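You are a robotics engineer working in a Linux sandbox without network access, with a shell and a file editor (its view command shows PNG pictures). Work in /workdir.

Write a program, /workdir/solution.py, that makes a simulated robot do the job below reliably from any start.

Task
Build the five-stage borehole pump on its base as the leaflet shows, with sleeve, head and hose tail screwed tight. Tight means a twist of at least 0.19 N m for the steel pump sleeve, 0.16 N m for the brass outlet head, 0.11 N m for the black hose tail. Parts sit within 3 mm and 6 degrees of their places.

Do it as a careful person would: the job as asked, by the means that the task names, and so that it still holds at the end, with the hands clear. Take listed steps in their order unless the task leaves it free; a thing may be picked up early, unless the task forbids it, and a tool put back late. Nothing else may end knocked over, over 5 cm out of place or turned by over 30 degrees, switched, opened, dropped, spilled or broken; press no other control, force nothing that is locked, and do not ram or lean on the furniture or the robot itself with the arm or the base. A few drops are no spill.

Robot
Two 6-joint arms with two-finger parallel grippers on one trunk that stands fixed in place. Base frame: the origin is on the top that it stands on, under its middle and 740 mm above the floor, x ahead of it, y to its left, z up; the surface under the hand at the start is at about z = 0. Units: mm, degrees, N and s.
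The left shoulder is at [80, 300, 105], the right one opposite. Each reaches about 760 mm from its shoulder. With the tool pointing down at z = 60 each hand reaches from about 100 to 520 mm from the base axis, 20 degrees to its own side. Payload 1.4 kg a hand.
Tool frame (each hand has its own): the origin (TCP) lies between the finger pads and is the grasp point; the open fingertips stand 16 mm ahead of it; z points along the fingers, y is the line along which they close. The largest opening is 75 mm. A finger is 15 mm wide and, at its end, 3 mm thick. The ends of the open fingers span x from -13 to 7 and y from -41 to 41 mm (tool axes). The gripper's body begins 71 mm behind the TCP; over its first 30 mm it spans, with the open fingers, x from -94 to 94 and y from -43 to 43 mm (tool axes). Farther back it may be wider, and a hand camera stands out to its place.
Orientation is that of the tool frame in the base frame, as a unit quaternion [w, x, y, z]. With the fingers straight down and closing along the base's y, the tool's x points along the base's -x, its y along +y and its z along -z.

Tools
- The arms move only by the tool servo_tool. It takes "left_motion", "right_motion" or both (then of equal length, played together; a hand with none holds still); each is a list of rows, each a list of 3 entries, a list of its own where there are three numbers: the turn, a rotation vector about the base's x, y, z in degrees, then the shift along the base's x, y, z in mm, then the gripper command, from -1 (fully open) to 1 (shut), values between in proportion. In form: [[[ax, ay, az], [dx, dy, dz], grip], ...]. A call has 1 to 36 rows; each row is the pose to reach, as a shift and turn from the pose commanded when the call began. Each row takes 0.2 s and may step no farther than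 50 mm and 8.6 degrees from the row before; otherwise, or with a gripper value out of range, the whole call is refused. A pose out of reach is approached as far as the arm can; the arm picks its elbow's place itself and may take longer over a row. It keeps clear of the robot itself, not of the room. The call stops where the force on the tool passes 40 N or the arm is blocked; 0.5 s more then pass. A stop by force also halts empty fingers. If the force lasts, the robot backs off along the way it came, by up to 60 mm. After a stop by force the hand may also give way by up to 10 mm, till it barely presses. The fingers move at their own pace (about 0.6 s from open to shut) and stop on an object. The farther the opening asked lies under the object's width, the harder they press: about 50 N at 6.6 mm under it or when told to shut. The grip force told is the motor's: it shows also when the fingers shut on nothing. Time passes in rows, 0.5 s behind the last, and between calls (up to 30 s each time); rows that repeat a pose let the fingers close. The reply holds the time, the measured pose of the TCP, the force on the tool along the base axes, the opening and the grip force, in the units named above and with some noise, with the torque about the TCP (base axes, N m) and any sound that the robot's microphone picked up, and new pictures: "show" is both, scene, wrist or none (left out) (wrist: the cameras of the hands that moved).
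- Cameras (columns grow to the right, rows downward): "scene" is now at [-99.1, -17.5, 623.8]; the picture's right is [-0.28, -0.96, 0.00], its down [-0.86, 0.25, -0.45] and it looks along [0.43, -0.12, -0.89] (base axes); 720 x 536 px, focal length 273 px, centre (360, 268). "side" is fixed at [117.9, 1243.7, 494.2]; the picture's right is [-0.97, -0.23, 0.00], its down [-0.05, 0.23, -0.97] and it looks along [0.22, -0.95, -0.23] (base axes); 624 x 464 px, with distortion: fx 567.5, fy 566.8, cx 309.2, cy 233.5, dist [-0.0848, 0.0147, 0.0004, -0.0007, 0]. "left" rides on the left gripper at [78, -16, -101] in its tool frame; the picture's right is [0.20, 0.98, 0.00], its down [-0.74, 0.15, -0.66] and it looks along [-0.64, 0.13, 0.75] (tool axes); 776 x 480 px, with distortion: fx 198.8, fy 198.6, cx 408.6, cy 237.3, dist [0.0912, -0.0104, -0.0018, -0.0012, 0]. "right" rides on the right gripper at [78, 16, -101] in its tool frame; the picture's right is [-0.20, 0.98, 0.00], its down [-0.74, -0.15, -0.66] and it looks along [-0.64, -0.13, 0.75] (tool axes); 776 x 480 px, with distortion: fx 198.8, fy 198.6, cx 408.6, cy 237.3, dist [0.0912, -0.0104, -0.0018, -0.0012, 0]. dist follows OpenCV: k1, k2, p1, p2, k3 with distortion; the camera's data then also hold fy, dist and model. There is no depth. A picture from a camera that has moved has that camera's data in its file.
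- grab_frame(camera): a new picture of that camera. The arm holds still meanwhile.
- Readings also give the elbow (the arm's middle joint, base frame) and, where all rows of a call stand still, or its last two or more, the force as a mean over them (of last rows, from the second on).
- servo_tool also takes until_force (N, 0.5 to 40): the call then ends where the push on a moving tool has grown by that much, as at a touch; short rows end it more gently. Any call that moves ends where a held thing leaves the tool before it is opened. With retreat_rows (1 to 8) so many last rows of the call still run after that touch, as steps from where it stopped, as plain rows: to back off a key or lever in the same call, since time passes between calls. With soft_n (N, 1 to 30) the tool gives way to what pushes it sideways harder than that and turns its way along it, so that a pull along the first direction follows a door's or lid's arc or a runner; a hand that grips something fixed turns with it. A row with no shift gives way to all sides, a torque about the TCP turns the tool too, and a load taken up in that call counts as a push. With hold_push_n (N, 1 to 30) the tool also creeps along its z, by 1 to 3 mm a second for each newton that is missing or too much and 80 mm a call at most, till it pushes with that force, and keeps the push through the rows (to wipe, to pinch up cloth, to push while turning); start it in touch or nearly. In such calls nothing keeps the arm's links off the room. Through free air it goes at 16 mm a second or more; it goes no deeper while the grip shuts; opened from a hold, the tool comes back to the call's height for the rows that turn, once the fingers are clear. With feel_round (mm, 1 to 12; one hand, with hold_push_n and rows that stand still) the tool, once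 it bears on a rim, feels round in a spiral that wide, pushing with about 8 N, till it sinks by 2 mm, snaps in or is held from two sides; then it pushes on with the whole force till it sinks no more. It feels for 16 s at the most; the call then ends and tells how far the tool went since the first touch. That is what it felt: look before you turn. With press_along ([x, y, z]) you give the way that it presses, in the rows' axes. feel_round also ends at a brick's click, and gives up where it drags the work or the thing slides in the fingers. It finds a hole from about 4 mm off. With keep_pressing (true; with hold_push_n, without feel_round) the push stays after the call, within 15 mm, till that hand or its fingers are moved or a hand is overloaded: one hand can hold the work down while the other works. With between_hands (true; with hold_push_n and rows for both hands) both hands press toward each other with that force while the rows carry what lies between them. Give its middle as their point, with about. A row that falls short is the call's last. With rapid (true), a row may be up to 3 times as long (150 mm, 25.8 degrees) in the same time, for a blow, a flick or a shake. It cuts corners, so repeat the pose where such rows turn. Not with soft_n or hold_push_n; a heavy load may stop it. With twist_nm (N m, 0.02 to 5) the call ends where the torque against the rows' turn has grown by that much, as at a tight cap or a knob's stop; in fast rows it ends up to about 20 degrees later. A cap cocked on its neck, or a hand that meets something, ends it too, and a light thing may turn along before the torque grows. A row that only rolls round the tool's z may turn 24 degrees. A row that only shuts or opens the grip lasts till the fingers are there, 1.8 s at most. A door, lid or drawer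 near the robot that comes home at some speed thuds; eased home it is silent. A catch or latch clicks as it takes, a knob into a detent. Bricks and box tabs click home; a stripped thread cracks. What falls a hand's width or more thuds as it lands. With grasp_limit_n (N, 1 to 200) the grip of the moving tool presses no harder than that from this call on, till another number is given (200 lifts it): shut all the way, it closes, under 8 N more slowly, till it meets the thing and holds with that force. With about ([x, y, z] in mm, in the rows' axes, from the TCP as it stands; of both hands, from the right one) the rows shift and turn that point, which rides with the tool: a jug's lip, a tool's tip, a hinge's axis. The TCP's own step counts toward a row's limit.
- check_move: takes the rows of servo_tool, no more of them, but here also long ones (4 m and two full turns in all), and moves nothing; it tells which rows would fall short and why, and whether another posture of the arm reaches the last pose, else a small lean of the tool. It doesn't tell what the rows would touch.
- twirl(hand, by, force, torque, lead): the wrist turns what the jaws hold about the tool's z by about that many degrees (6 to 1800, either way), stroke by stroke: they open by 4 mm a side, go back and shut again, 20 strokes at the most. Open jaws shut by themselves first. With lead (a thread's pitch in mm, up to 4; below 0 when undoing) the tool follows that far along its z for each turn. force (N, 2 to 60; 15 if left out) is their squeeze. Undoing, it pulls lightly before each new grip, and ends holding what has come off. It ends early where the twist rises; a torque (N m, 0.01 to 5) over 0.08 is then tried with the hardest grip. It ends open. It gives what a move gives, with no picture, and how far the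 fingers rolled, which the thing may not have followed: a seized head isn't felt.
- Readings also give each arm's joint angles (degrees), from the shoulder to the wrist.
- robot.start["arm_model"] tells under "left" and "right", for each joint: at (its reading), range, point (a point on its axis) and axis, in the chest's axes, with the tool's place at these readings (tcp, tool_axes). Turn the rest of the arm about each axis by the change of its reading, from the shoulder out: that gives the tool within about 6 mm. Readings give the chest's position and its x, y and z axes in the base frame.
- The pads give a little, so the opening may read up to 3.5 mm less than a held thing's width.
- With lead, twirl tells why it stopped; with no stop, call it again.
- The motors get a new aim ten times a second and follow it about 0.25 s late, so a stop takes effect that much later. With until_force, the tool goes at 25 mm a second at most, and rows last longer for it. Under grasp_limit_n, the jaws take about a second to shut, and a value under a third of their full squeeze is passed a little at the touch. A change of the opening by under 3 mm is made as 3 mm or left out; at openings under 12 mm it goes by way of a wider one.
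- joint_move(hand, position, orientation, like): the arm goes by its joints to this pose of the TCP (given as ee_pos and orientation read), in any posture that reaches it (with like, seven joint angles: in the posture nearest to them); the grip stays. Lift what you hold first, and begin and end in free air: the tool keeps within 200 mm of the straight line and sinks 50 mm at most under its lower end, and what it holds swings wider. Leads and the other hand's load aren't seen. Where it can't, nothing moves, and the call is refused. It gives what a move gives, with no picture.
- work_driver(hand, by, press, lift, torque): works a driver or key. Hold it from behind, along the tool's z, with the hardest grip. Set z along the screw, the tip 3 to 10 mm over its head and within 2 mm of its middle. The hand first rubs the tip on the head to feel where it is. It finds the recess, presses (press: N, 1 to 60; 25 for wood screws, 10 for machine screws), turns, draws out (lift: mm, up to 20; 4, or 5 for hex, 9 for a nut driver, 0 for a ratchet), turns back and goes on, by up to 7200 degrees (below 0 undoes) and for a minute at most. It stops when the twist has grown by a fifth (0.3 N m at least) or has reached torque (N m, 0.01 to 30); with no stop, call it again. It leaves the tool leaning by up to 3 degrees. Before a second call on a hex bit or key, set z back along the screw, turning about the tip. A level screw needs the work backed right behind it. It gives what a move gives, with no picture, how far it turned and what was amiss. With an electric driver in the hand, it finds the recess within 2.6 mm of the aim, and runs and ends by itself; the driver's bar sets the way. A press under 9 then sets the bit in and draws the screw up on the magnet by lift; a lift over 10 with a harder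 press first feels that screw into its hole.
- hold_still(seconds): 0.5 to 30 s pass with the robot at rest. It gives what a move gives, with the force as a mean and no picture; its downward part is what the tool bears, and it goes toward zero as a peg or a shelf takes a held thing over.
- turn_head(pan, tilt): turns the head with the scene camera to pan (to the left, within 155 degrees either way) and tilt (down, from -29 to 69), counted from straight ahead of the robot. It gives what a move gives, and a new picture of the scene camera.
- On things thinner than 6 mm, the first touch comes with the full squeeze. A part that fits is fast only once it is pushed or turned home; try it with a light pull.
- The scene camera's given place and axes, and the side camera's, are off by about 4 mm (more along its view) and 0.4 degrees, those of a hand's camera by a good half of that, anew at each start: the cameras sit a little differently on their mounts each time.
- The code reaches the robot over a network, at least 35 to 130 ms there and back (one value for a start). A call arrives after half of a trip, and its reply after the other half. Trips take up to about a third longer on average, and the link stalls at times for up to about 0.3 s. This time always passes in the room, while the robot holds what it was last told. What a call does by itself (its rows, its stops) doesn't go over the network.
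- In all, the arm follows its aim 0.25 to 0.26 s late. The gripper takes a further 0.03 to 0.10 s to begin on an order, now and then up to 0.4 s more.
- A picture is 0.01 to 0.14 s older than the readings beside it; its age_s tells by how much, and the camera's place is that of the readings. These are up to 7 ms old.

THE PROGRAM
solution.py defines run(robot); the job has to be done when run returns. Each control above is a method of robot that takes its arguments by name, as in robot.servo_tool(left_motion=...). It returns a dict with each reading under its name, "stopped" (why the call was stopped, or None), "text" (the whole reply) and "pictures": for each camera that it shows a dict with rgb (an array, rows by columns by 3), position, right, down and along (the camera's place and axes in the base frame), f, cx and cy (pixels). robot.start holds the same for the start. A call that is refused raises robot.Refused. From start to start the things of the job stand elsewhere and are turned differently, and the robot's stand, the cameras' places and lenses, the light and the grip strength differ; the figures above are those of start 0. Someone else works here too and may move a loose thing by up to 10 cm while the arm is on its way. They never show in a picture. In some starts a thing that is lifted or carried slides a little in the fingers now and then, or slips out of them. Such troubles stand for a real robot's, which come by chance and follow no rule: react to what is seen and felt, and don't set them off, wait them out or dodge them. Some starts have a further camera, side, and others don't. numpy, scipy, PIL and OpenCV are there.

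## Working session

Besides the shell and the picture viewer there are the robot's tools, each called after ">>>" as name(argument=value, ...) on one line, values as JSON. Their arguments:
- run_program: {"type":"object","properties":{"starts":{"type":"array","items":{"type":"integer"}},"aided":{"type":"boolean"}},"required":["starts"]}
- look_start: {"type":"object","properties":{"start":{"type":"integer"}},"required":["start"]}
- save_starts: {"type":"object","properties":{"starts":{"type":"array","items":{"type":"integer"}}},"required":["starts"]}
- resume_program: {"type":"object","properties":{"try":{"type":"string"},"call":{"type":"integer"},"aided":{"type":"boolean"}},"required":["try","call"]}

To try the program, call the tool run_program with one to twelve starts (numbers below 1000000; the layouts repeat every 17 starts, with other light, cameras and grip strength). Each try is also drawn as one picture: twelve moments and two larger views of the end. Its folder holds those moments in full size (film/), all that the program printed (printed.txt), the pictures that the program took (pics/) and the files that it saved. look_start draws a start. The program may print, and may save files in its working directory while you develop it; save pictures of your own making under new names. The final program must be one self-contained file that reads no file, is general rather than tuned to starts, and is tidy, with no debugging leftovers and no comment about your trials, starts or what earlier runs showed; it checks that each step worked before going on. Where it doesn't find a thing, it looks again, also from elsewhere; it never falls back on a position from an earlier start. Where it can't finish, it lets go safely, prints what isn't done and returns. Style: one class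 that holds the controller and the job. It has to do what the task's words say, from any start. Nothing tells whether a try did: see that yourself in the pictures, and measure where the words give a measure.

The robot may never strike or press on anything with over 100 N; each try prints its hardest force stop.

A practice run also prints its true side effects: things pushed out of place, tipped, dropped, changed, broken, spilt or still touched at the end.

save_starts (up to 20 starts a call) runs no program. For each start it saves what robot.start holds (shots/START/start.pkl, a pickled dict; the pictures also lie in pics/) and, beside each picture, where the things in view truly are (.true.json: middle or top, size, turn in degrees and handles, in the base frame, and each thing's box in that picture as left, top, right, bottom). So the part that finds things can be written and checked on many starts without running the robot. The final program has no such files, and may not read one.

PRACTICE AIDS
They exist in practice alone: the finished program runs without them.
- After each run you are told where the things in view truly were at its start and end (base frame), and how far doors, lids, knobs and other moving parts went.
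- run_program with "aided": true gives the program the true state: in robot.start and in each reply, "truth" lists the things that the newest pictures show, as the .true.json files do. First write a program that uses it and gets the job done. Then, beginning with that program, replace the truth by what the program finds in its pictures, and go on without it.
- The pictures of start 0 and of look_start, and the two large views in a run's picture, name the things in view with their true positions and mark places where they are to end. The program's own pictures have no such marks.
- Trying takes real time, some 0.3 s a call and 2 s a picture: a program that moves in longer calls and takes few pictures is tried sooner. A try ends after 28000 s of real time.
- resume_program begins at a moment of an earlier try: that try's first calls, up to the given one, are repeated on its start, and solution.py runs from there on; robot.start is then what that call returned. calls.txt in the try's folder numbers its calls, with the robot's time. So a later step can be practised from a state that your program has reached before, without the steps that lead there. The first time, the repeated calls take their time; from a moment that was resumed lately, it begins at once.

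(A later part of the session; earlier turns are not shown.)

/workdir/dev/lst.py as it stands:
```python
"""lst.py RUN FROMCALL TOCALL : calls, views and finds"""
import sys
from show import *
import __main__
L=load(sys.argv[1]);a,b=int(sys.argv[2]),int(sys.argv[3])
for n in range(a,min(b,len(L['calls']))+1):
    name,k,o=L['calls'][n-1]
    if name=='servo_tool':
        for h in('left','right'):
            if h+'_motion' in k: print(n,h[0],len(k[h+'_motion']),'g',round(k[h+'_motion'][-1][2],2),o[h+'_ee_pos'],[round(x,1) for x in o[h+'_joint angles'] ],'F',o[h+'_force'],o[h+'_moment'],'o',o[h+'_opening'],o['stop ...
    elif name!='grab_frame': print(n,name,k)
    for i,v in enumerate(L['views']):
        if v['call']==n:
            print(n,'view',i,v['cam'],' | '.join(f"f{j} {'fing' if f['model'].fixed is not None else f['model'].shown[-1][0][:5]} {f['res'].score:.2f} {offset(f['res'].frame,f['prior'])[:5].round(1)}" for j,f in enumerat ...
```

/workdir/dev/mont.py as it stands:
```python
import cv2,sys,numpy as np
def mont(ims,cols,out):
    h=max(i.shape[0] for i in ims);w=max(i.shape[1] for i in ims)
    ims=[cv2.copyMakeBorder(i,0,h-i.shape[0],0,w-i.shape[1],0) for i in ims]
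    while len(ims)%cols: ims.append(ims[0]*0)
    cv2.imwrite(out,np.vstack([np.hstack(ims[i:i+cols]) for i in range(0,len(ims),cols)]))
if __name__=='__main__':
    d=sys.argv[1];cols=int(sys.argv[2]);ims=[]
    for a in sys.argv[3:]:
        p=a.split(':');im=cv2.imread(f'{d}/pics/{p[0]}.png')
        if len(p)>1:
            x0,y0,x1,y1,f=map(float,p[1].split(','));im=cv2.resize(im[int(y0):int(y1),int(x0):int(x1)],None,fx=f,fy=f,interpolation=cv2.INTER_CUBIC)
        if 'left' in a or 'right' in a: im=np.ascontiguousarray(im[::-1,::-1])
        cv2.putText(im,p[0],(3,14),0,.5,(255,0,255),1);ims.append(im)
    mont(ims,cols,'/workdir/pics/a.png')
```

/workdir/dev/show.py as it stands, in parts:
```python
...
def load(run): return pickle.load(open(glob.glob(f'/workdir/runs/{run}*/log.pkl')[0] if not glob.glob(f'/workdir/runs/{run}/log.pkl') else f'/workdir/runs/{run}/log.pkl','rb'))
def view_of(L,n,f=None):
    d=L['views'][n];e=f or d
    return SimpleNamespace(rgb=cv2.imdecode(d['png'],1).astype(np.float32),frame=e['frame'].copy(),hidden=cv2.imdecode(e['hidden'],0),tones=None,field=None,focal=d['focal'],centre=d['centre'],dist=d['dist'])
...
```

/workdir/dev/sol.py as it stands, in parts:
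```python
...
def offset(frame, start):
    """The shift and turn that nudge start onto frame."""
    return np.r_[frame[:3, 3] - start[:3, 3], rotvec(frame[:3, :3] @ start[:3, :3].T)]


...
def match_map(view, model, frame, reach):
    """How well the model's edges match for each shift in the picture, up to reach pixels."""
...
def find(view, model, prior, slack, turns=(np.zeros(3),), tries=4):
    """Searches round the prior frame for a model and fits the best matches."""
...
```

```bash
cd /workdir/dev; OMP_NUM_THREADS=1 python3 show.py 030_start346 3 420 v192:110:170 v193:110:170 v160:110:170 f286 f289 f291; python3 lst.py 030_start346 700 724 | cut -c1-200
```

```text
700 r 2 g -1.0 [367.0, -70.9, 183.2] [47.9, 6.6, 0.0, 90.0, 57.5, 127.8, 53.2] F [0.1, -0.5, -0.5] [0.0, 0.0, -0.02] o 75.0 
701 r 3 g -1.0 [367.6, -70.6, 181.4] [47.9, 6.6, 0.0, 90.4, 57.1, 127.8, 53.1] F [0.3, 0.9, 0.6] [-0.02, 0.03, 0.0] o 75.0 
702 r 2 g -1.0 [365.9, -72.1, 179.0] [47.9, 6.8, 0.0, 90.5, 57.7, 127.9, 53.2] F [-0.2, -0.1, 0.4] [0.06, 0.0, -0.05] o 75.0 
703 r 5 g 1.0 [366.4, -71.5, 178.9] [47.8, 6.8, 0.0, 90.4, 57.5, 127.6, 53.2] F [-0.7, -1.0, -0.6] [0.22, -0.15, 0.03] o 59.5 
704 r 36 g 1.0 [370.3, -72.7, 191.9] [23.4, 9.9, 0.0, 84.5, 62.9, 48.1, -52.9] F [-1.0, 4.2, -5.3] [0.04, -0.01, -0.01] o 59.6 
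705 r 19 g 1.0 [369.0, -72.3, 214.8] [26.5, 1.1, 0.0, 90.9, 51.2, 59.7, -28.9] F [1.7, 0.6, -2.3] [0.07, -0.01, 0.03] o 59.6 
706 r 13 g 1.0 [368.6, -72.4, 237.3] [29.6, -1.0, 0.0, 88.2, 51.3, 69.9, -16.6] F [1.0, 0.6, -4.7] [0.06, -0.07, 0.05] o 59.6 
707 r 9 g 1.0 [367.9, -72.9, 263.3] [31.5, -1.1, 0.0, 82.5, 54.8, 76.2, -9.6] F [1.0, 1.2, -3.9] [0.1, -0.09, 0.01] o 59.6 
708 r 7 g 1.0 [366.5, -75.5, 285.3] [32.9, 1.4, 0.0, 73.8, 61.7, 81.1, -5.6] F [-1.2, -1.6, -5.8] [0.05, -0.06, 0.04] o 59.6 
709 r 6 g 1.0 [366.3, -75.4, 303.9] [33.8, 3.9, 0.0, 66.2, 66.8, 83.7, -2.7] F [-1.0, -0.7, -5.2] [0.01, -0.02, 0.0] o 59.6 
710 r 31 g 1.0 [307.7, 130.1, 79.3] [76.5, 58.8, 0.0, 43.0, 83.7, 130.2, -82.9] F [0.5, -0.8, -1.7] [0.07, 0.17, -0.03] o 59.6 
711 r 3 g 1.0 [313.1, 128.1, 66.3] [76.4, 58.7, 0.0, 47.7, 79.6, 133.0, -83.8] F [0.3, 2.8, -3.4] [0.03, 0.19, -0.03] o 59.6 
712 view 191 right f285 sleev 0.64 [ 3.3 -1.3 -0.5  0.7  0.4]
713 r 4 g 1.0 [312.3, 129.1, 40.9] [76.5, 59.0, 0.0, 52.8, 73.2, 133.0, -83.1] F [-0.3, -0.8, -1.7] [-0.01, 0.14, -0.03] o 59.6 
714 r 6 g 1.0 [312.1, 128.0, 28.3] [76.6, 59.6, 0.0, 54.7, 71.1, 133.3, -83.1] F [-0.9, -0.3, 8.1] [0.61, 1.15, 0.31] o 59.6 
715 r 3 g -1.0 [313.7, 126.4, 33.1] [76.6, 59.6, 0.0, 54.5, 72.0, 134.4, -83.1] F [-0.5, -3.3, 0.1] [0.02, 0.01, 0.0] o 74.6 
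716 r 6 g -1.0 [313.1, 124.3, 76.6] [76.6, 58.2, 0.0, 47.2, 81.5, 134.4, -83.0] F [0.0, 0.2, -0.2] [0.01, -0.02, 0.02] o 74.6 
717 r 33 g -1.0 [265.0, -353.6, 358.6] [-14.0, -43.2, 0.0, 98.0, 56.9, 90.8, 0.0] F [-0.5, 1.5, 1.0] [0.01, 0.06, -0.06] o 74.6 
718 l 14 g -1.0 [301.0, 15.4, 200.5] [47.7, -0.2, 0.0, 92.4, 51.6, 85.9, 2.1] F [-0.7, 2.6, -0.5] [0.01, 0.04, 0.0] o 74.6 
719 r 13 g -1.0 [241.4, -167.9, 200.8] [34.3, -31.3, 0.0, 114.1, 61.2, 87.4, -1.0] F [-0.2, 0.0, 0.6] [0.0, -0.05, -0.01] o 74.6 
720 view 192 left f286 spide 0.55 [ -1.4  -0.6 -11.4  -0.7  -0.4] | f287 spide 0.93 [ -5.1  -6.8  10.7  23.1 -10.8] | f288 spide 0.79 [-5.9 -5.4 -5.  25.7 -8.7] | f289 diffu 0.68 [-0.3 -1.1  0.6  0.3 
721 view 193 right f290 spide 0.60 [ 1.6 -3.4  0.6  2.3 -1.9] | f291 diffu 0.76 [ 0.3  1.2 -0.  -0.1  0.5]
722 r 13 g -1.0 [264.2, -357.2, 360.8] [-14.8, -44.5, 0.0, 99.3, 54.9, 91.2, 0.5] F [1.1, 0.9, -1.0] [-0.03, 0.03, 0.01] o 74.6 
723 l 15 g -1.0 [264.1, 357.9, 358.4] [-14.9, -44.6, 0.0, 99.9, 54.8, 91.2, 0.0] F [0.3, -0.8, 1.1] [0.02, -0.03, 0.0] o 74.6 
724 view 194 scene 
```

View /workdir/pics/a.png

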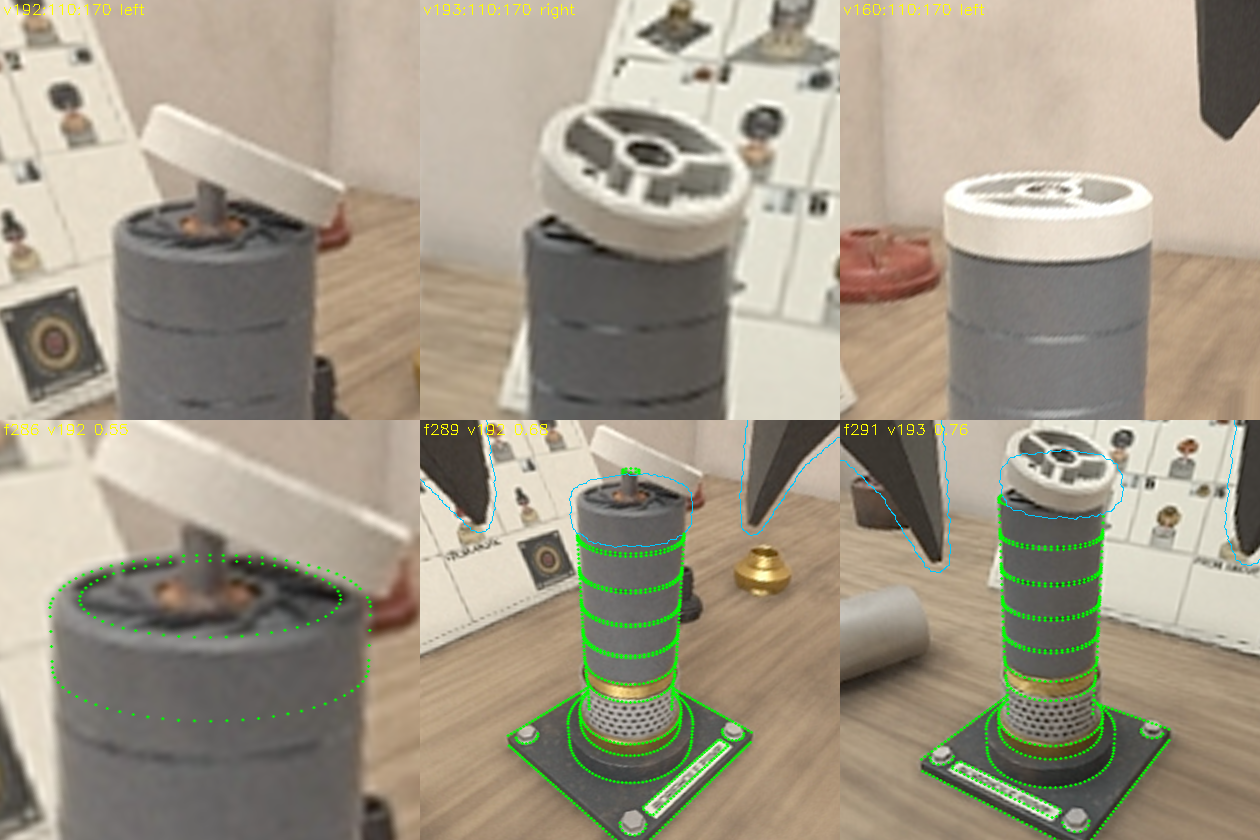

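```bash
cd /workdir/dev; grep -v stroke ../runs/030_start343/out.txt | sed -n '1,28p' | cut -c1-170; python3 lst.py 030_start343 104 140 | cut -c1-220
```

```text
[0 0s v-1 f-1] ===== 0 strainer  
[32 77s v15 f15] [(6, array([ 0.1, -0.2,  0.4, -1.5,  1. , -1.1])), (6, array([-0.6, -0.3,  1.2,  1.7, -0.1, -0.7]))] 16
[32 77s v15 f15] ===== 0 strainer  
[33 77s v16 f15]  pick l h44 c20 strainer [349. 437.  15.] t0 b0 s1.62
[62 126s v27 f33]   enter True calls 10 rim 70.4 l [-0.3  0.2 57.7] tilt [-0.   0.3] F [ 0.4 -0.3  0.1] o 58.8
[66 129s v29 f37]   inspect [ 0.3 -0.5  0.6 -0.2 -0.5] 3.0 
[66 129s v29 f37] ===== 1 impeller  
[69 138s v30 f37]  pick l h40 c24 impeller [490.  63.   9.] t0 b0 s1.56
[87 179s v37 f48]   enter True calls 4 rim 177.3 l [ -0.4   0.1 165.5] tilt [-0.  -0.2] F [1.9 0.8 0. ] o 15.6
[96 192s v39 f52]   inspect [ 0.2  0.4  1.4 -0.4 -1. ] 3.0 
[96 192s v39 f52] ===== 2 diffuser  
[99 201s v40 f52]  pick r h42 c19 diffuser [ 381. -244.   10.] t0 b0 s1.63
[200 355s v92 f153]   enter False calls 84 rim 78.7 r [ 3.3  0.1 80.8] tilt [-1.3  0.1] F [-5.7  1.5 10.3] o 52.6
[200 355s v92 f153] TROUBLE it doesn't find its way in
[207 369s v92 f153]   draw_off True r [  1.   -0.9 193.3] tilt [-0.  0.] F [-2.  -0.5 -1.5] o 52.6
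[213 384s v93 f154]  SET DOWN diffuser [ 360. -450.   10.] t0 b0 s2.00
[214 387s v93 f154] ===== 2 diffuser  
[215 387s v94 f154]  pick r h42 c22 diffuser [ 479. -198.   10.] t0 b0 s1.55
[236 436s v100 f163]   enter True calls 4 rim 78.7 r [ 0.   1.6 72.2] tilt [-0.7 -0.3] F [-6.6  0.   5.6] o 52.8
[240 439s v102 f167]   inspect [ 0.5 -0.6  1.1 -0.2  0.1] 3.0 
[240 439s v102 f167] ===== 3 impeller  
[243 448s v103 f167]  pick r h40 c18 impeller [177.   2.   9.] t0 b0 s1.71
[269 494s v113 f183]   enter True calls 7 rim 177.3 r [  0.1   1.  164.2] tilt [-0.2  0.2] F [1.4 0.9 1.3] o 15.6
[279 509s v115 f187]   inspect [-0.1  0.   0.4  0.2 -0.7] 3.0 
[279 509s v115 f187] ===== 4 diffuser  
[282 519s v116 f187]  pick r h42 c22 diffuser [ 221. -110.   10.] t0 b0 s1.72
[302 566s v122 f196]   enter True calls 4 rim 97.7 r [ 0.1  0.6 89.1] tilt [-0.6 -0. ] F [-1.8  0.   3.9] o 53.0
[306 570s v124 f200]   inspect [ 0.7 -0.3  1.1 -0.1  0.1] 3.0 
104 r 3 g 1.0 [380.8, -239.2, 25.9] [10.7, -8.8, 0.0, 145.1, -0.1, 90.1, 0.7] F [0.1, 0.3, 0.4] [-0.02, 0.0, -0.01] o 52.8 
105 r 5 g 1.0 [379.1, -239.4, 39.8] [10.8, -11.0, 0.0, 143.0, 4.7, 90.3, 0.7] F [0.2, -0.4, -2.8] [0.03, 0.0, 0.0] o 52.8 
106 r 4 g 1.0 [379.0, -241.2, 64.9] [10.7, -13.9, 0.0, 138.8, 11.9, 90.7, 0.7] F [0.8, 0.3, -2.2] [0.0, -0.01, -0.03] o 52.8 
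107 view 42 right f54 diffu 0.62 [-0.6 -0.  -0.7 -0.   0.3]
108 r 14 g 1.0 [362.6, -15.2, 228.0] [43.0, 2.9, 0.0, 86.9, 45.6, 89.8, 1.3] F [-1.1, -1.3, -1.5] [0.0, 0.0, 0.0] o 52.6 
109 l 12 g -0.08 [327.9, 156.0, 131.4] [34.3, -30.0, 0.0, 139.4, 17.6, 104.2, 11.6] F [0.3, 0.4, 1.5] [0.03, 0.02, -0.02] o 40.8 
110 view 43 right f55 diffu 0.65 [ 0.8 -0.1 -0.  -0.  -4.4]
111 r 4 g 1.0 [366.5, -16.9, 216.1] [43.0, 6.7, 0.0, 83.1, 50.0, 90.8, 0.6] F [-1.4, -1.8, -1.8] [0.0, -0.04, -0.03] o 52.6 
112 view 44 right f56 diffu 0.64 [-0.1 -0.2  0.1 -0.  -0.1] | f57 impel 0.62 [ 1.9 -0.8  2.1 -0.2  0.4]
113 r 7 g 1.0 [367.8, -15.7, 188.3] [42.8, 5.8, 0.0, 90.5, 43.3, 90.4, 0.9] F [1.4, 2.2, 0.5] [-0.06, -0.02, -0.02] o 52.6 
114 r 7 g 1.0 [367.3, -14.2, 160.4] [43.0, 5.6, 0.0, 97.2, 37.0, 90.4, 1.0] F [2.0, 0.8, 0.8] [-0.02, -0.03, -0.02] o 52.6 
115 r 7 g 1.0 [367.7, -14.4, 131.9] [42.9, 5.8, 0.0, 103.5, 30.3, 90.3, 1.0] F [-1.0, 0.5, 0.8] [-0.01, 0.01, 0.0] o 52.6 
116 r 3 g 1.0 [367.4, -14.8, 121.1] [42.9, 6.0, 0.0, 105.6, 28.0, 90.4, 0.6] F [-0.3, 0.2, 0.7] [0.04, 0.0, -0.02] o 52.6 
117 r 3 g 1.0 [366.2, -13.4, 113.1] [42.9, 6.4, 0.0, 107.0, 26.5, 89.8, 1.0] F [-0.3, -0.2, 1.7] [-0.02, 0.01, 0.02] o 52.6 
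118 view 45 right f58 diffu 0.54 [-0.1 -0.3  0.2 -0.1 -0.1] | f59 impel 0.62 [-1.2 -0.2 -1.6  0.2  0.2]
119 view 46 left f60 diffu 0.67 [ 1.6 -0.3 -0.1  0.9 -0.2] | f61 impel 0.68 [-0.2  0.7 -2.   0.3  0.3]
120 r 2 g 1.0 [366.6, -15.3, 110.8] [42.9, 7.1, 0.0, 106.2, 27.7, 90.3, 1.0] F [-0.8, -0.3, -0.6] [0.05, 0.03, 0.02] o 52.6 
121 view 47 right f62 diffu 0.52 [-0.1 -0.3  0.1 -0.1  0.5] | f63 impel 0.62 [-0.  -0.8  0.5  0.1  0. ]
122 view 48 left f64 diffu 0.74 [ 1.  -1.6 -3.   0.6  0.3] | f65 impel 0.70 [ 0.5  0.6 -2.5  0.3  0.4]
123 r 2 g 1.0 [369.2, -14.9, 113.0] [42.7, 6.8, 0.0, 106.5, 26.7, 90.1, 0.4] F [1.5, 0.9, 0.9] [-0.04, -0.01, -0.04] o 52.6 
124 view 49 right f66 diffu 0.52 [-0.1 -0.3  0.1 -0.1  0.3] | f67 impel 0.62 [-1.3 -0.7  1.5  0.3  0.1]
125 view 50 left f68 diffu 0.71 [ 1.8 -0.4 -3.2  0.4  0.1] | f69 impel 0.69 [ 0.   0.5 -2.2  0.3  0.4]
126 r 7 g 1.0 [368.8, -12.4, 108.9] [43.0, 6.4, 0.0, 108.5, 23.9, 90.4, 1.0] F [-3.4, -3.4, 9.3] [0.25, -0.1, 0.06] o 52.6 
127 r 4 g 1.0 [367.3, -15.5, 112.2] [42.6, 6.8, 0.0, 106.5, 27.3, 89.9, 0.8] F [-1.3, -1.1, -1.0] [0.02, 0.0, 0.02] o 52.6 
128 view 51 right f70 diffu 0.53 [-0.1 -0.3  0.1 -0.   0.2] | f71 impel 0.63 [-0.9 -0.2 -0.2  0.2  0.2]
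129 view 52 left f72 diffu 0.75 [ 0.1 -1.1 -2.1  0.5  0.3] | f73 impel 0.68 [-0.4  0.6 -2.2  0.4  0.4]
130 r 2 g 1.0 [368.5, -13.5, 114.1] [42.9, 6.7, 0.0, 106.4, 26.8, 90.4, 0.9] F [0.5, 0.4, -0.3] [-0.03, 0.04, 0.04] o 52.6 
131 view 53 right f74 diffu 0.52 [-0.1 -0.3  0.1 -0.1  0.2] | f75 impel 0.60 [-2.4  0.2  0.9  0.   0.1]
132 view 54 left f76 diffu 0.76 [ 1.5 -1.  -2.8  1.   0.3] | f77 impel 0.69 [-0.3  0.4 -2.2  0.3  0.4]
133 r 2 g 1.0 [366.4, -14.8, 111.8] [42.9, 7.0, 0.0, 106.2, 27.7, 90.2, 0.9] F [-0.1, -1.1, -1.5] [0.04, -0.01, -0.01] o 52.6 
134 view 55 right f78 diffu 0.53 [ 0.  -0.3 -0.  -0.   0.5] | f79 impel 0.60 [-1.5 -0.4  0.3  0.1  0.2]
135 view 56 left f80 diffu 0.72 [ 0.9 -0.9 -1.6  0.6  0.1] | f81 impel 0.69 [ 0.3  0.4 -2.   0.4  0.3]
136 r 7 g 1.0 [368.2, -12.9, 108.2] [43.2, 6.4, 0.0, 108.4, 24.2, 91.0, 1.3] F [-4.1, -4.2, 9.2] [0.43, -0.47, 0.05] o 52.6 
137 r 4 g 1.0 [366.8, -13.9, 112.1] [43.1, 6.8, 0.0, 106.6, 26.9, 90.6, 1.1] F [-0.7, -1.6, -0.8] [-0.01, -0.02, -0.04] o 52.6 
138 view 57 right f82 diffu 0.53 [ 0.  -0.3 -0.  -0.1  0.3] | f83 impel 0.61 [-1.6 -0.9  0.7  0.2  0.3]
139 view 58 left f84 diffu 0.71 [ 1.5 -0.5 -2.7  0.5  0. ] | f85 impel 0.68 [ 0.   0.5 -2.2  0.4  0.4]
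140 r 2 g 1.0 [366.3, -14.4, 112.4] [43.1, 6.8, 0.0, 106.4, 27.3, 90.7, 1.1] F [-1.5, -0.9, -1.5] [0.02, -0.05, -0.01] o 52.6 
```

```bash
cd /workdir/dev; OMP_NUM_THREADS=1 python3 show.py 030_start343 4 360 v39:90:75 v46:90:80 v52:90:80 v92:90:80 v45:90:85 v91:90:85 v100:90:80 v102:90:80; python3 lst.py 030_start343 141 200 | grep -v view | awk '{print}' | cut -c1-150 | grep " r [6-9] "; python3 lst.py 030_start343 228 240 | cut -c1-170
```

```text
146 r 8 g 1.0 [370.0, -10.8, 110.1] [43.1, 6.6, 0.0, 108.1, 23.9, 90.4, 1.2] F [-3.3, -2.5, 9.0] [-0.02, 0.0, 0.01] o 52.6 
150 r 7 g 1.0 [369.1, -11.7, 109.5] [43.1, 6.7, 0.0, 107.9, 24.5, 90.4, 1.2] F [-5.5, -3.8, 7.8] [0.4, -0.42, -0.02] o 52.6 
154 r 8 g 1.0 [368.2, -11.4, 108.9] [43.2, 6.4, 0.0, 108.6, 23.8, 90.4, 1.2] F [-4.7, -3.3, 8.0] [0.35, -0.38, -0.01] o 52.6 
158 r 7 g 1.0 [369.0, -12.9, 108.7] [42.9, 6.5, 0.0, 108.4, 24.1, 90.3, 0.9] F [-4.6, -3.8, 9.1] [0.34, -0.48, 0.01] o 52.6 
165 r 7 g 1.0 [367.0, -11.0, 109.1] [43.2, 6.8, 0.0, 107.6, 25.2, 90.3, 1.5] F [-5.1, -6.0, 9.1] [0.48, -0.38, -0.06] o 52.6 
169 r 7 g 1.0 [367.3, -14.4, 107.6] [42.8, 6.5, 0.0, 108.2, 24.9, 90.0, 0.7] F [-4.9, -4.7, 8.1] [0.42, -0.41, -0.04] o 52.6 
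179 r 7 g 1.0 [369.7, -11.4, 110.3] [43.0, 6.9, 0.0, 107.3, 25.0, 90.3, 1.4] F [-3.4, -4.5, 8.8] [0.3, 0.16, 0.03] o 52.6 
186 r 7 g 1.0 [365.7, -10.5, 108.3] [43.6, 6.4, 0.0, 108.4, 24.3, 90.7, 1.4] F [-5.2, -4.4, 8.5] [0.36, -0.43, -0.01] o 52.6 
193 r 7 g 1.0 [369.9, -13.6, 109.2] [42.5, 6.6, 0.0, 108.0, 24.5, 89.7, 1.2] F [-3.3, -4.1, 8.7] [0.26, 0.1, 0.04] o 52.6 
200 r 7 g 1.0 [369.1, -10.4, 110.2] [43.3, 7.0, 0.0, 107.2, 25.1, 90.6, 1.2] F [-5.3, -2.7, 10.3] [-0.15, -0.12, 0.03] o 52.6 
228 view 98 right f158 diffu 0.66 [-0.1 -0.3  0.1 -0.1  0. ] | f159 impel 0.69 [ 2.2 -1.3  3.4 -0.2  0.4]
229 r 7 g 1.0 [364.9, -17.3, 190.4] [42.8, 1.4, 0.0, 97.1, 36.7, 90.4, 1.6] F [1.3, 1.5, 0.7] [-0.01, 0.03, 0.01] o 52.8 
230 r 7 g 1.0 [365.6, -16.6, 162.7] [42.9, 1.4, 0.0, 103.5, 30.3, 90.5, 1.3] F [0.3, 1.4, 1.1] [-0.04, 0.03, -0.02] o 52.8 
231 r 7 g 1.0 [365.9, -16.6, 134.8] [42.9, 1.8, 0.0, 109.5, 23.7, 90.5, 1.2] F [-0.5, 0.3, 0.0] [0.0, 0.04, -0.01] o 52.8 
232 r 3 g 1.0 [365.7, -16.5, 122.3] [42.9, 2.5, 0.0, 111.4, 21.7, 90.6, 1.3] F [0.8, -0.3, -0.4] [-0.06, 0.0, 0.0] o 52.8 
233 r 3 g 1.0 [366.0, -16.7, 117.3] [42.7, 2.4, 0.0, 112.9, 19.7, 89.9, 0.6] F [-0.1, 1.8, -0.7] [0.0, 0.02, 0.0] o 52.8 
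234 view 99 right f160 diffu 0.58 [-0.1 -0.3  0.3 -0.1 -0.3] | f161 impel 0.58 [-1.6 -0.1 -2.3  0.1  0.2]
235 view 100 left f162 diffu 0.71 [ 1.8 -1.2 -0.2  0.8 -0. ] | f163 impel 0.70 [-0.3  0.5 -2.4  0.4  0.4]
236 r 8 g 1.0 [365.4, -14.4, 101.9] [43.0, 3.5, 0.0, 115.1, 16.7, 90.2, 1.2] F [-4.9, -4.4, 5.6] [0.42, -0.42, 0.02] o 52.8 
237 r 3 g -1.0 [367.2, -16.1, 103.0] [42.8, 3.5, 0.0, 115.0, 16.6, 90.4, 1.2] F [-0.3, -0.4, 0.4] [0.01, 0.03, -0.01] o 74.8 
238 r 10 g -1.0 [315.1, -63.3, 119.5] [43.0, -13.1, 0.0, 126.5, 21.5, 90.6, 1.4] F [0.8, 0.7, 1.7] [0.01, 0.01, -0.01] o 74.8 
239 view 101 right f164 diffu 0.68 [2.5 0.2 1.1 0.  0.7] | f165 impel 0.63 [ 0.1 -0.9  0.7 -0.1  0.3]
240 view 102 left f166 diffu 0.77 [ 1.6 -1.  -1.2  0.2  0.3] | f167 impel 0.69 [ 0.2  0.5 -2.1  0.6  0.4]
```

View /workdir/pics/a.png

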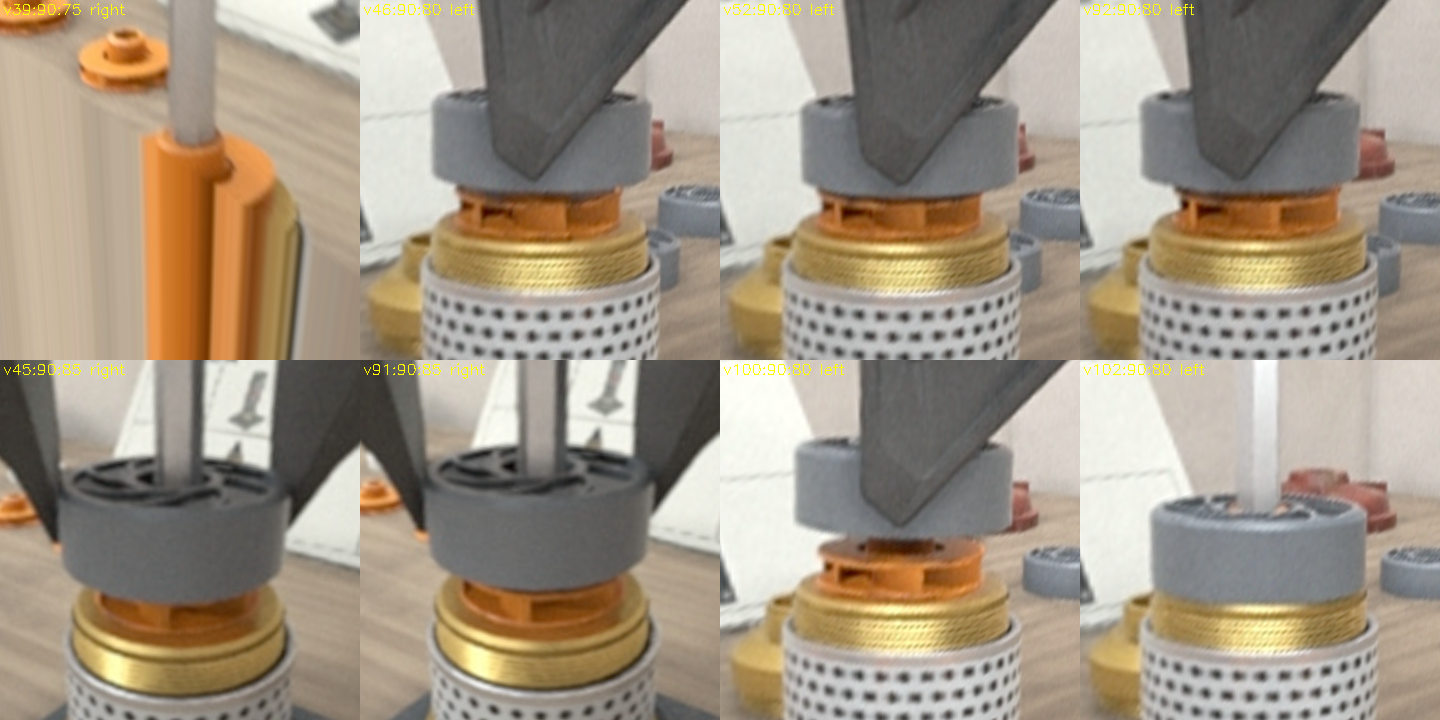

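```bash
cd /workdir/dev; grep -v -E "stroke|undo" ../runs/030_start348/out.txt | sed -n '/REVERSED/,/tighten/p' | cut -c1-170; python3 lst.py 030_start348 709 750 | cut -c1-200
```

```text
[635 1384s v199 f310] ===== 13 head  REVERSED
[703 1590s v200 f311]   unscrewed r [ 1.4  3.9 73.6] tilt [ 1.2 -0.2] F [ 1.3  3.8 -5.3] o 59.4
[709 1606s v200 f311]   draw_off True r [ -1.8   0.2 198.7] tilt [-0.2 -0.5] F [-0.5 -0.3 -4.2] o 59.4
   STOPPED 712 stopped in row 5 (right hand): the arm was blocked; the commanded pose is now the measured one
[712 1636s v201 f312] GLIDE FAILED set_down
[715 1641s v201 f312]  SET DOWN sleeve [ 410. -400.   30.] t90 b56 s2.00
[715 1641s v201 f312] ===== 11 spider DOUBT 
[721 1655s v203 f316]   INSPECT [-0.  -0.2  0.1 -0.1  0.6] 3.0 
[721 1655s v203 f316] ===== 12 sleeve  
[724 1666s v204 f316]  pick r h70 c35 sleeve [ 412. -394.   30.] t90 b60 s1.56
[726 1675s v205 f321]   LOCATE None None
[726 1675s v205 f321] PICK FAILED 75.0 
[728 1683s v206 f321]  pick r h80 c40 sleeve [ 412. -394.   30.] t90 b60 s1.58
[730 1692s v207 f326]   LOCATE None None
[730 1692s v207 f326] PICK FAILED 75.0 
[734 1706s v209 f326]  HAND SURVEY right 4
[735 1716s v209 f326]  MAKE ROOM for sleeve [ 566. -196.   30.] t90 b90 s1.11 by None
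[738 1723s v211 f326]  HAND SURVEY right 4
[739 1733s v211 f326]  pick r h90 c43 sleeve [ 443. -341.   30.] t90 b50 s1.16
[741 1738s v212 f330]   LOCATE None None
[741 1738s v212 f330] PICK FAILED 75.0 
[745 1751s v214 f330]  HAND SURVEY right 4
[746 1760s v214 f330]  pick r h60 c40 sleeve [ 399. -412.   30.] t90 b60 s1.33
[769 1815s v224 f346]   enter True calls 7 rim 177.3 r [ -0.2   0.8 164.1] tilt [0.5 0. ] F [ 1.4  0.5 -1.7] o 59.7
[777 1827s v226 f350]   inspect [ 0.5 -0.2  0.9  0.4 -0.2] 3.0 
[777 1827s v226 f350] ===== 13 tighten  
709 r 3 g 1.0 [367.4, -23.5, 320.9] [42.0, 9.9, 0.0, 57.0, 65.9, 89.7, -1.5] F [-0.2, -0.6, -4.2] [0.05, -0.02, 0.01] o 59.4 
710 r 34 g 1.0 [379.6, -436.8, 76.1] [-46.1, 26.6, 0.0, 98.8, 67.3, 52.1, 72.3] F [-0.3, -0.4, -2.5] [-0.17, 0.04, 0.03] o 59.4 
711 view 201 right f312 sleev 0.66 [ 4.1 -0.5 -1.6  0.7 -1.9]
712 r 6 g 1.0 [380.0, -439.6, 42.6] [-46.5, 30.4, 0.0, 101.8, 60.8, 51.4, 71.0] F [0.2, 0.0, -3.0] [-0.07, 0.09, -0.03] o 59.4 stopped in row 5 (right hand): the arm was blocked; the commanded pose is
713 r 7 g 1.0 [381.1, -439.0, 24.8] [-46.9, 32.9, 0.0, 103.6, 56.8, 49.4, 70.1] F [-5.2, 0.0, 8.7] [-1.37, 0.46, -0.63] o 59.4 
714 r 3 g -1.0 [382.3, -437.1, 27.6] [-46.9, 32.9, 0.0, 103.8, 57.0, 48.3, 70.1] F [-0.1, 1.4, 1.0] [-0.11, 0.0, 0.02] o 75.0 
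715 r 6 g -1.0 [379.6, -434.0, 70.0] [-46.9, 29.1, 0.0, 99.5, 67.2, 48.1, 69.8] F [0.2, 0.1, -1.2] [0.0, 0.05, 0.02] o 75.0 
716 r 25 g -1.0 [263.8, -359.7, 354.9] [-20.0, -45.6, 0.0, 101.5, 53.7, 84.8, -2.2] F [0.0, 0.2, 0.6] [0.01, 0.03, 0.03] o 75.0 
717 r 3 g -1.0 [264.5, -356.3, 357.0] [-15.3, -45.4, 0.0, 101.0, 53.9, 89.8, -1.0] F [-0.3, -0.7, -0.8] [-0.04, 0.01, 0.01] o 75.0 
718 l 13 g -1.0 [294.2, 55.2, 204.7] [45.3, -9.1, 0.0, 100.3, 50.5, 87.7, -1.3] F [0.5, 1.6, 1.1] [0.03, 0.01, 0.0] o 75.0 
719 r 13 g -1.0 [255.2, -124.3, 207.9] [43.5, -25.6, 0.0, 111.0, 55.6, 92.3, 0.1] F [-0.3, -0.6, 0.5] [0.04, 0.0, 0.01] o 75.0 
720 view 202 left f313 spide 0.82 [-0.3 -2.3  0.1  0.5  0.9] | f314 diffu 0.61 [-0.6 -1.8  0.1  0.3  0.2]
721 view 203 right f315 spide 0.78 [ 1.4  0.4 -0.4 -0.6  1.1] | f316 diffu 0.66 [ 1.6  0.8 -0.5 -0.2  0.5]
722 r 13 g -1.0 [262.9, -354.0, 359.2] [-14.9, -45.1, 0.0, 99.9, 54.9, 90.0, 0.3] F [0.2, 0.6, -0.4] [0.01, 0.05, -0.04] o 75.0 
723 l 14 g -1.0 [261.0, 358.9, 360.4] [-16.5, -45.0, 0.0, 99.5, 55.2, 89.8, -0.2] F [0.7, -0.8, -0.8] [0.02, 0.01, -0.01] o 75.0 
724 view 204 scene 
725 r 21 g -1.0 [420.2, -386.2, 100.0] [0.4, 33.9, 0.0, 72.5, 83.5, 108.5, -59.5] F [-3.2, -0.7, -1.5] [0.06, 0.01, 0.0] o 75.0 
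726 view 205 right f317 sleev 0.19 [ 2.2 -1.1 -1.8 -0.   0. ] | f318 sleev 0.19 [ 2.2 -1.1 -1.8 -0.   0. ] | f319 sleev 0.16 [-0.  -0.8 -0.2  0.  -0. ] | f320 sleev 0.21 [-0.8 -3.7 -5.1 -0.1  0. ] | f
727 r 21 g -1.0 [263.5, -353.9, 358.6] [-14.1, -44.8, 0.0, 99.6, 55.2, 90.9, 0.0] F [0.7, 0.9, 0.7] [-0.01, 0.05, 0.01] o 75.0 
728 view 206 scene 
729 r 20 g -1.0 [419.5, -388.5, 101.6] [-3.1, 28.7, 0.0, 76.5, 78.7, 100.4, -63.8] F [-1.7, 0.3, -1.6] [0.07, -0.01, -0.02] o 75.0 
730 view 207 right f322 sleev 0.32 [ -8.  -11.4 -12.1  -0.2   0.1] | f323 sleev 0.32 [ -8.  -11.4 -12.1  -0.2   0.1] | f324 sleev 0.13 [ 0.2 -0.1  0.4  0.2 -0.1] | f325 sleev 0.32 [ -8.  -11.4 -12.1  
731 r 20 g -1.0 [264.9, -354.5, 357.5] [-13.9, -44.7, 0.0, 99.9, 54.9, 91.3, 0.1] F [-0.1, 0.4, 0.7] [0.01, 0.02, -0.02] o 75.0 
732 view 208 scene 
733 r 11 g -1.0 [284.1, -356.3, 202.6] [-13.2, -8.3, 0.0, 93.5, 82.1, 91.4, 0.8] F [-1.0, 0.4, -1.0] [0.0, -0.04, 0.0] o 75.0 
734 view 209 right 
735 r 12 g -1.0 [263.1, -354.1, 357.2] [-14.5, -45.1, 0.0, 100.2, 54.9, 90.5, 0.2] F [1.1, 1.2, 1.2] [0.02, 0.04, 0.01] o 75.0 
736 view 210 scene 
737 r 11 g -1.0 [434.4, -219.0, 199.5] [13.1, 17.9, 0.0, 66.5, 74.9, 92.0, 0.0] F [-1.8, -0.3, -1.2] [0.07, 0.01, 0.01] o 75.0 
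738 view 211 right 
739 r 12 g -1.0 [262.9, -354.6, 356.5] [-15.4, -45.4, 0.0, 100.6, 54.7, 89.6, 0.3] F [0.2, 0.5, 0.8] [0.0, 0.03, -0.02] o 75.0 
740 r 17 g -1.0 [449.9, -336.4, 102.4] [0.2, 32.9, 0.0, 67.4, 79.1, 91.3, -50.7] F [-2.6, -0.4, -0.7] [0.01, 0.01, -0.01] o 75.0 
741 view 212 right f327 sleev 0.36 [-14.8 -24.    0.3  -0.4   0.2] | f328 sleev 0.13 [ 1.8 -1.4  0.3 -0.  -0. ] | f329 sleev 0.18 [-0.1  0.1  0.2 -0.1  0. ] | f330 sleev 0.13 [ 0.6  0.5 -1.2 -0.1 -0.5
742 r 18 g -1.0 [262.9, -353.5, 359.1] [-14.7, -45.2, 0.0, 100.0, 54.9, 90.1, 0.0] F [0.5, 0.3, 0.9] [0.03, 0.02, 0.0] o 75.0 
743 view 213 scene 
744 r 12 g -1.0 [308.9, -324.7, 203.1] [-4.5, -4.5, 0.0, 90.1, 81.4, 92.0, 0.7] F [-1.3, -0.3, -1.2] [0.05, -0.04, -0.02] o 75.0 
745 view 214 right 
746 r 12 g -1.0 [264.0, -353.6, 357.9] [-14.7, -45.1, 0.0, 100.3, 54.6, 90.0, 0.0] F [-0.9, 0.9, 1.5] [0.03, 0.04, -0.04] o 75.0 
747 r 20 g -1.0 [407.4, -403.1, 101.0] [2.3, 28.9, 0.0, 84.6, 74.5, 121.2, -54.1] F [-2.4, -0.4, -0.2] [0.0, -0.05, -0.02] o 75.0 
748 view 215 right f331 sleev 0.70 [ 5.2 13.7  0.6 -0.7  0.4]
749 r 4 g -1.0 [413.5, -389.2, 101.9] [4.4, 32.2, 0.0, 80.0, 78.4, 121.7, -49.8] F [-2.1, -1.1, -0.3] [0.04, -0.04, 0.01] o 75.0 
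750 view 216 right f332 sleev 0.69 [ 0.6 -0.2  0.6 -0.2  0.1]
```

```bash
cd /workdir/dev; OMP_NUM_THREADS=1 python3 show.py 030_start348 2 440 w204 w205 w207 w215
```

```text
(no output)
```

View /workdir/pics/a.png

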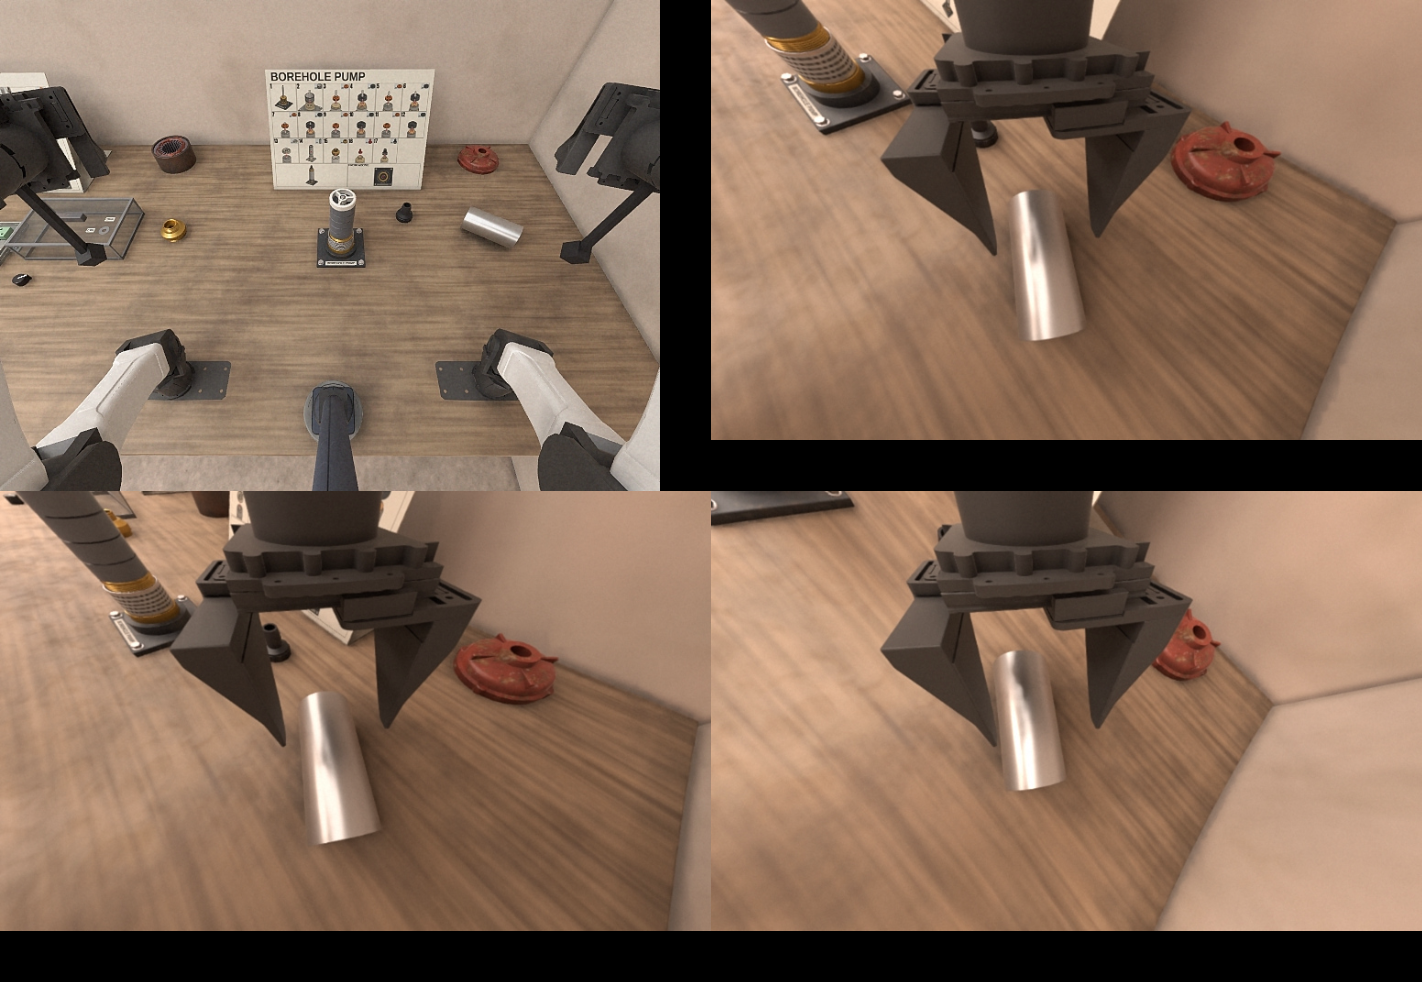

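```bash
cd /workdir/dev; OMP_NUM_THREADS=1 python3 show.py 030_start348 4 360 f317:200 f322:200 f327:200 f331:200; cat > t62.py <<'E'
from show import *
L=load('030_start348')
for n in (317,322,331):
    f=L['finds'][n];v=view_of(L,f['view'],f)
    print(n,f['prior'][:3,3],f['prior'][:3,2],f['res'].frame[:3,3],f['res'].frame[:3,2],f['slack'])
    T=L['finds'][332]['res'].frame
    r=find(v,f['model'],T,[8,8,6,1,1,3]);print('  from true',r.score,r.frame[:3,3],r.frame[:3,2],offset(r.frame,f['prior']))
    m=match_map(v,f['model'],r.frame,5);print(m.max())
E
OMP_NUM_THREADS=1 python3 t62.py
```

```text
317 [ 412.   -393.97   30.  ] [0.5  0.87 0.  ] [ 414.24 -395.03   28.16] [ 0.54  0.84 -0.  ] [10, 10, 2, 0.5, 0.5, 5.0]
  from true 0.5951233711975338 [ 404.67 -398.47   31.23] [ 0.52  0.85 -0.03] [-7.33 -4.5   1.23 -1.43  0.84 -1.65]
0.43599537
322 [ 412.   -393.97   30.  ] [0.5  0.87 0.  ] [ 403.99 -405.34   17.87] [ 0.52  0.85 -0.  ] [10, 10, 2, 0.5, 0.5, 5.0]
  from true 0.6501369312266763 [ 404.79 -398.13   30.64] [ 0.53  0.85 -0.02] [-7.21 -4.16  0.64 -1.23  0.72 -1.78]
0.47301987
331 [ 399.09 -411.74   30.  ] [0.5  0.87 0.  ] [ 404.3  -398.03   30.61] [ 0.53  0.85 -0.01] [10, 10, 2, 0.5, 0.5, 5.0]
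  from true 0.6877504457136282 [ 404.14 -398.1    31.01] [ 0.53  0.85 -0.03] [ 5.05 13.64  1.01 -1.45  0.85 -1.91]
0.48493844
```

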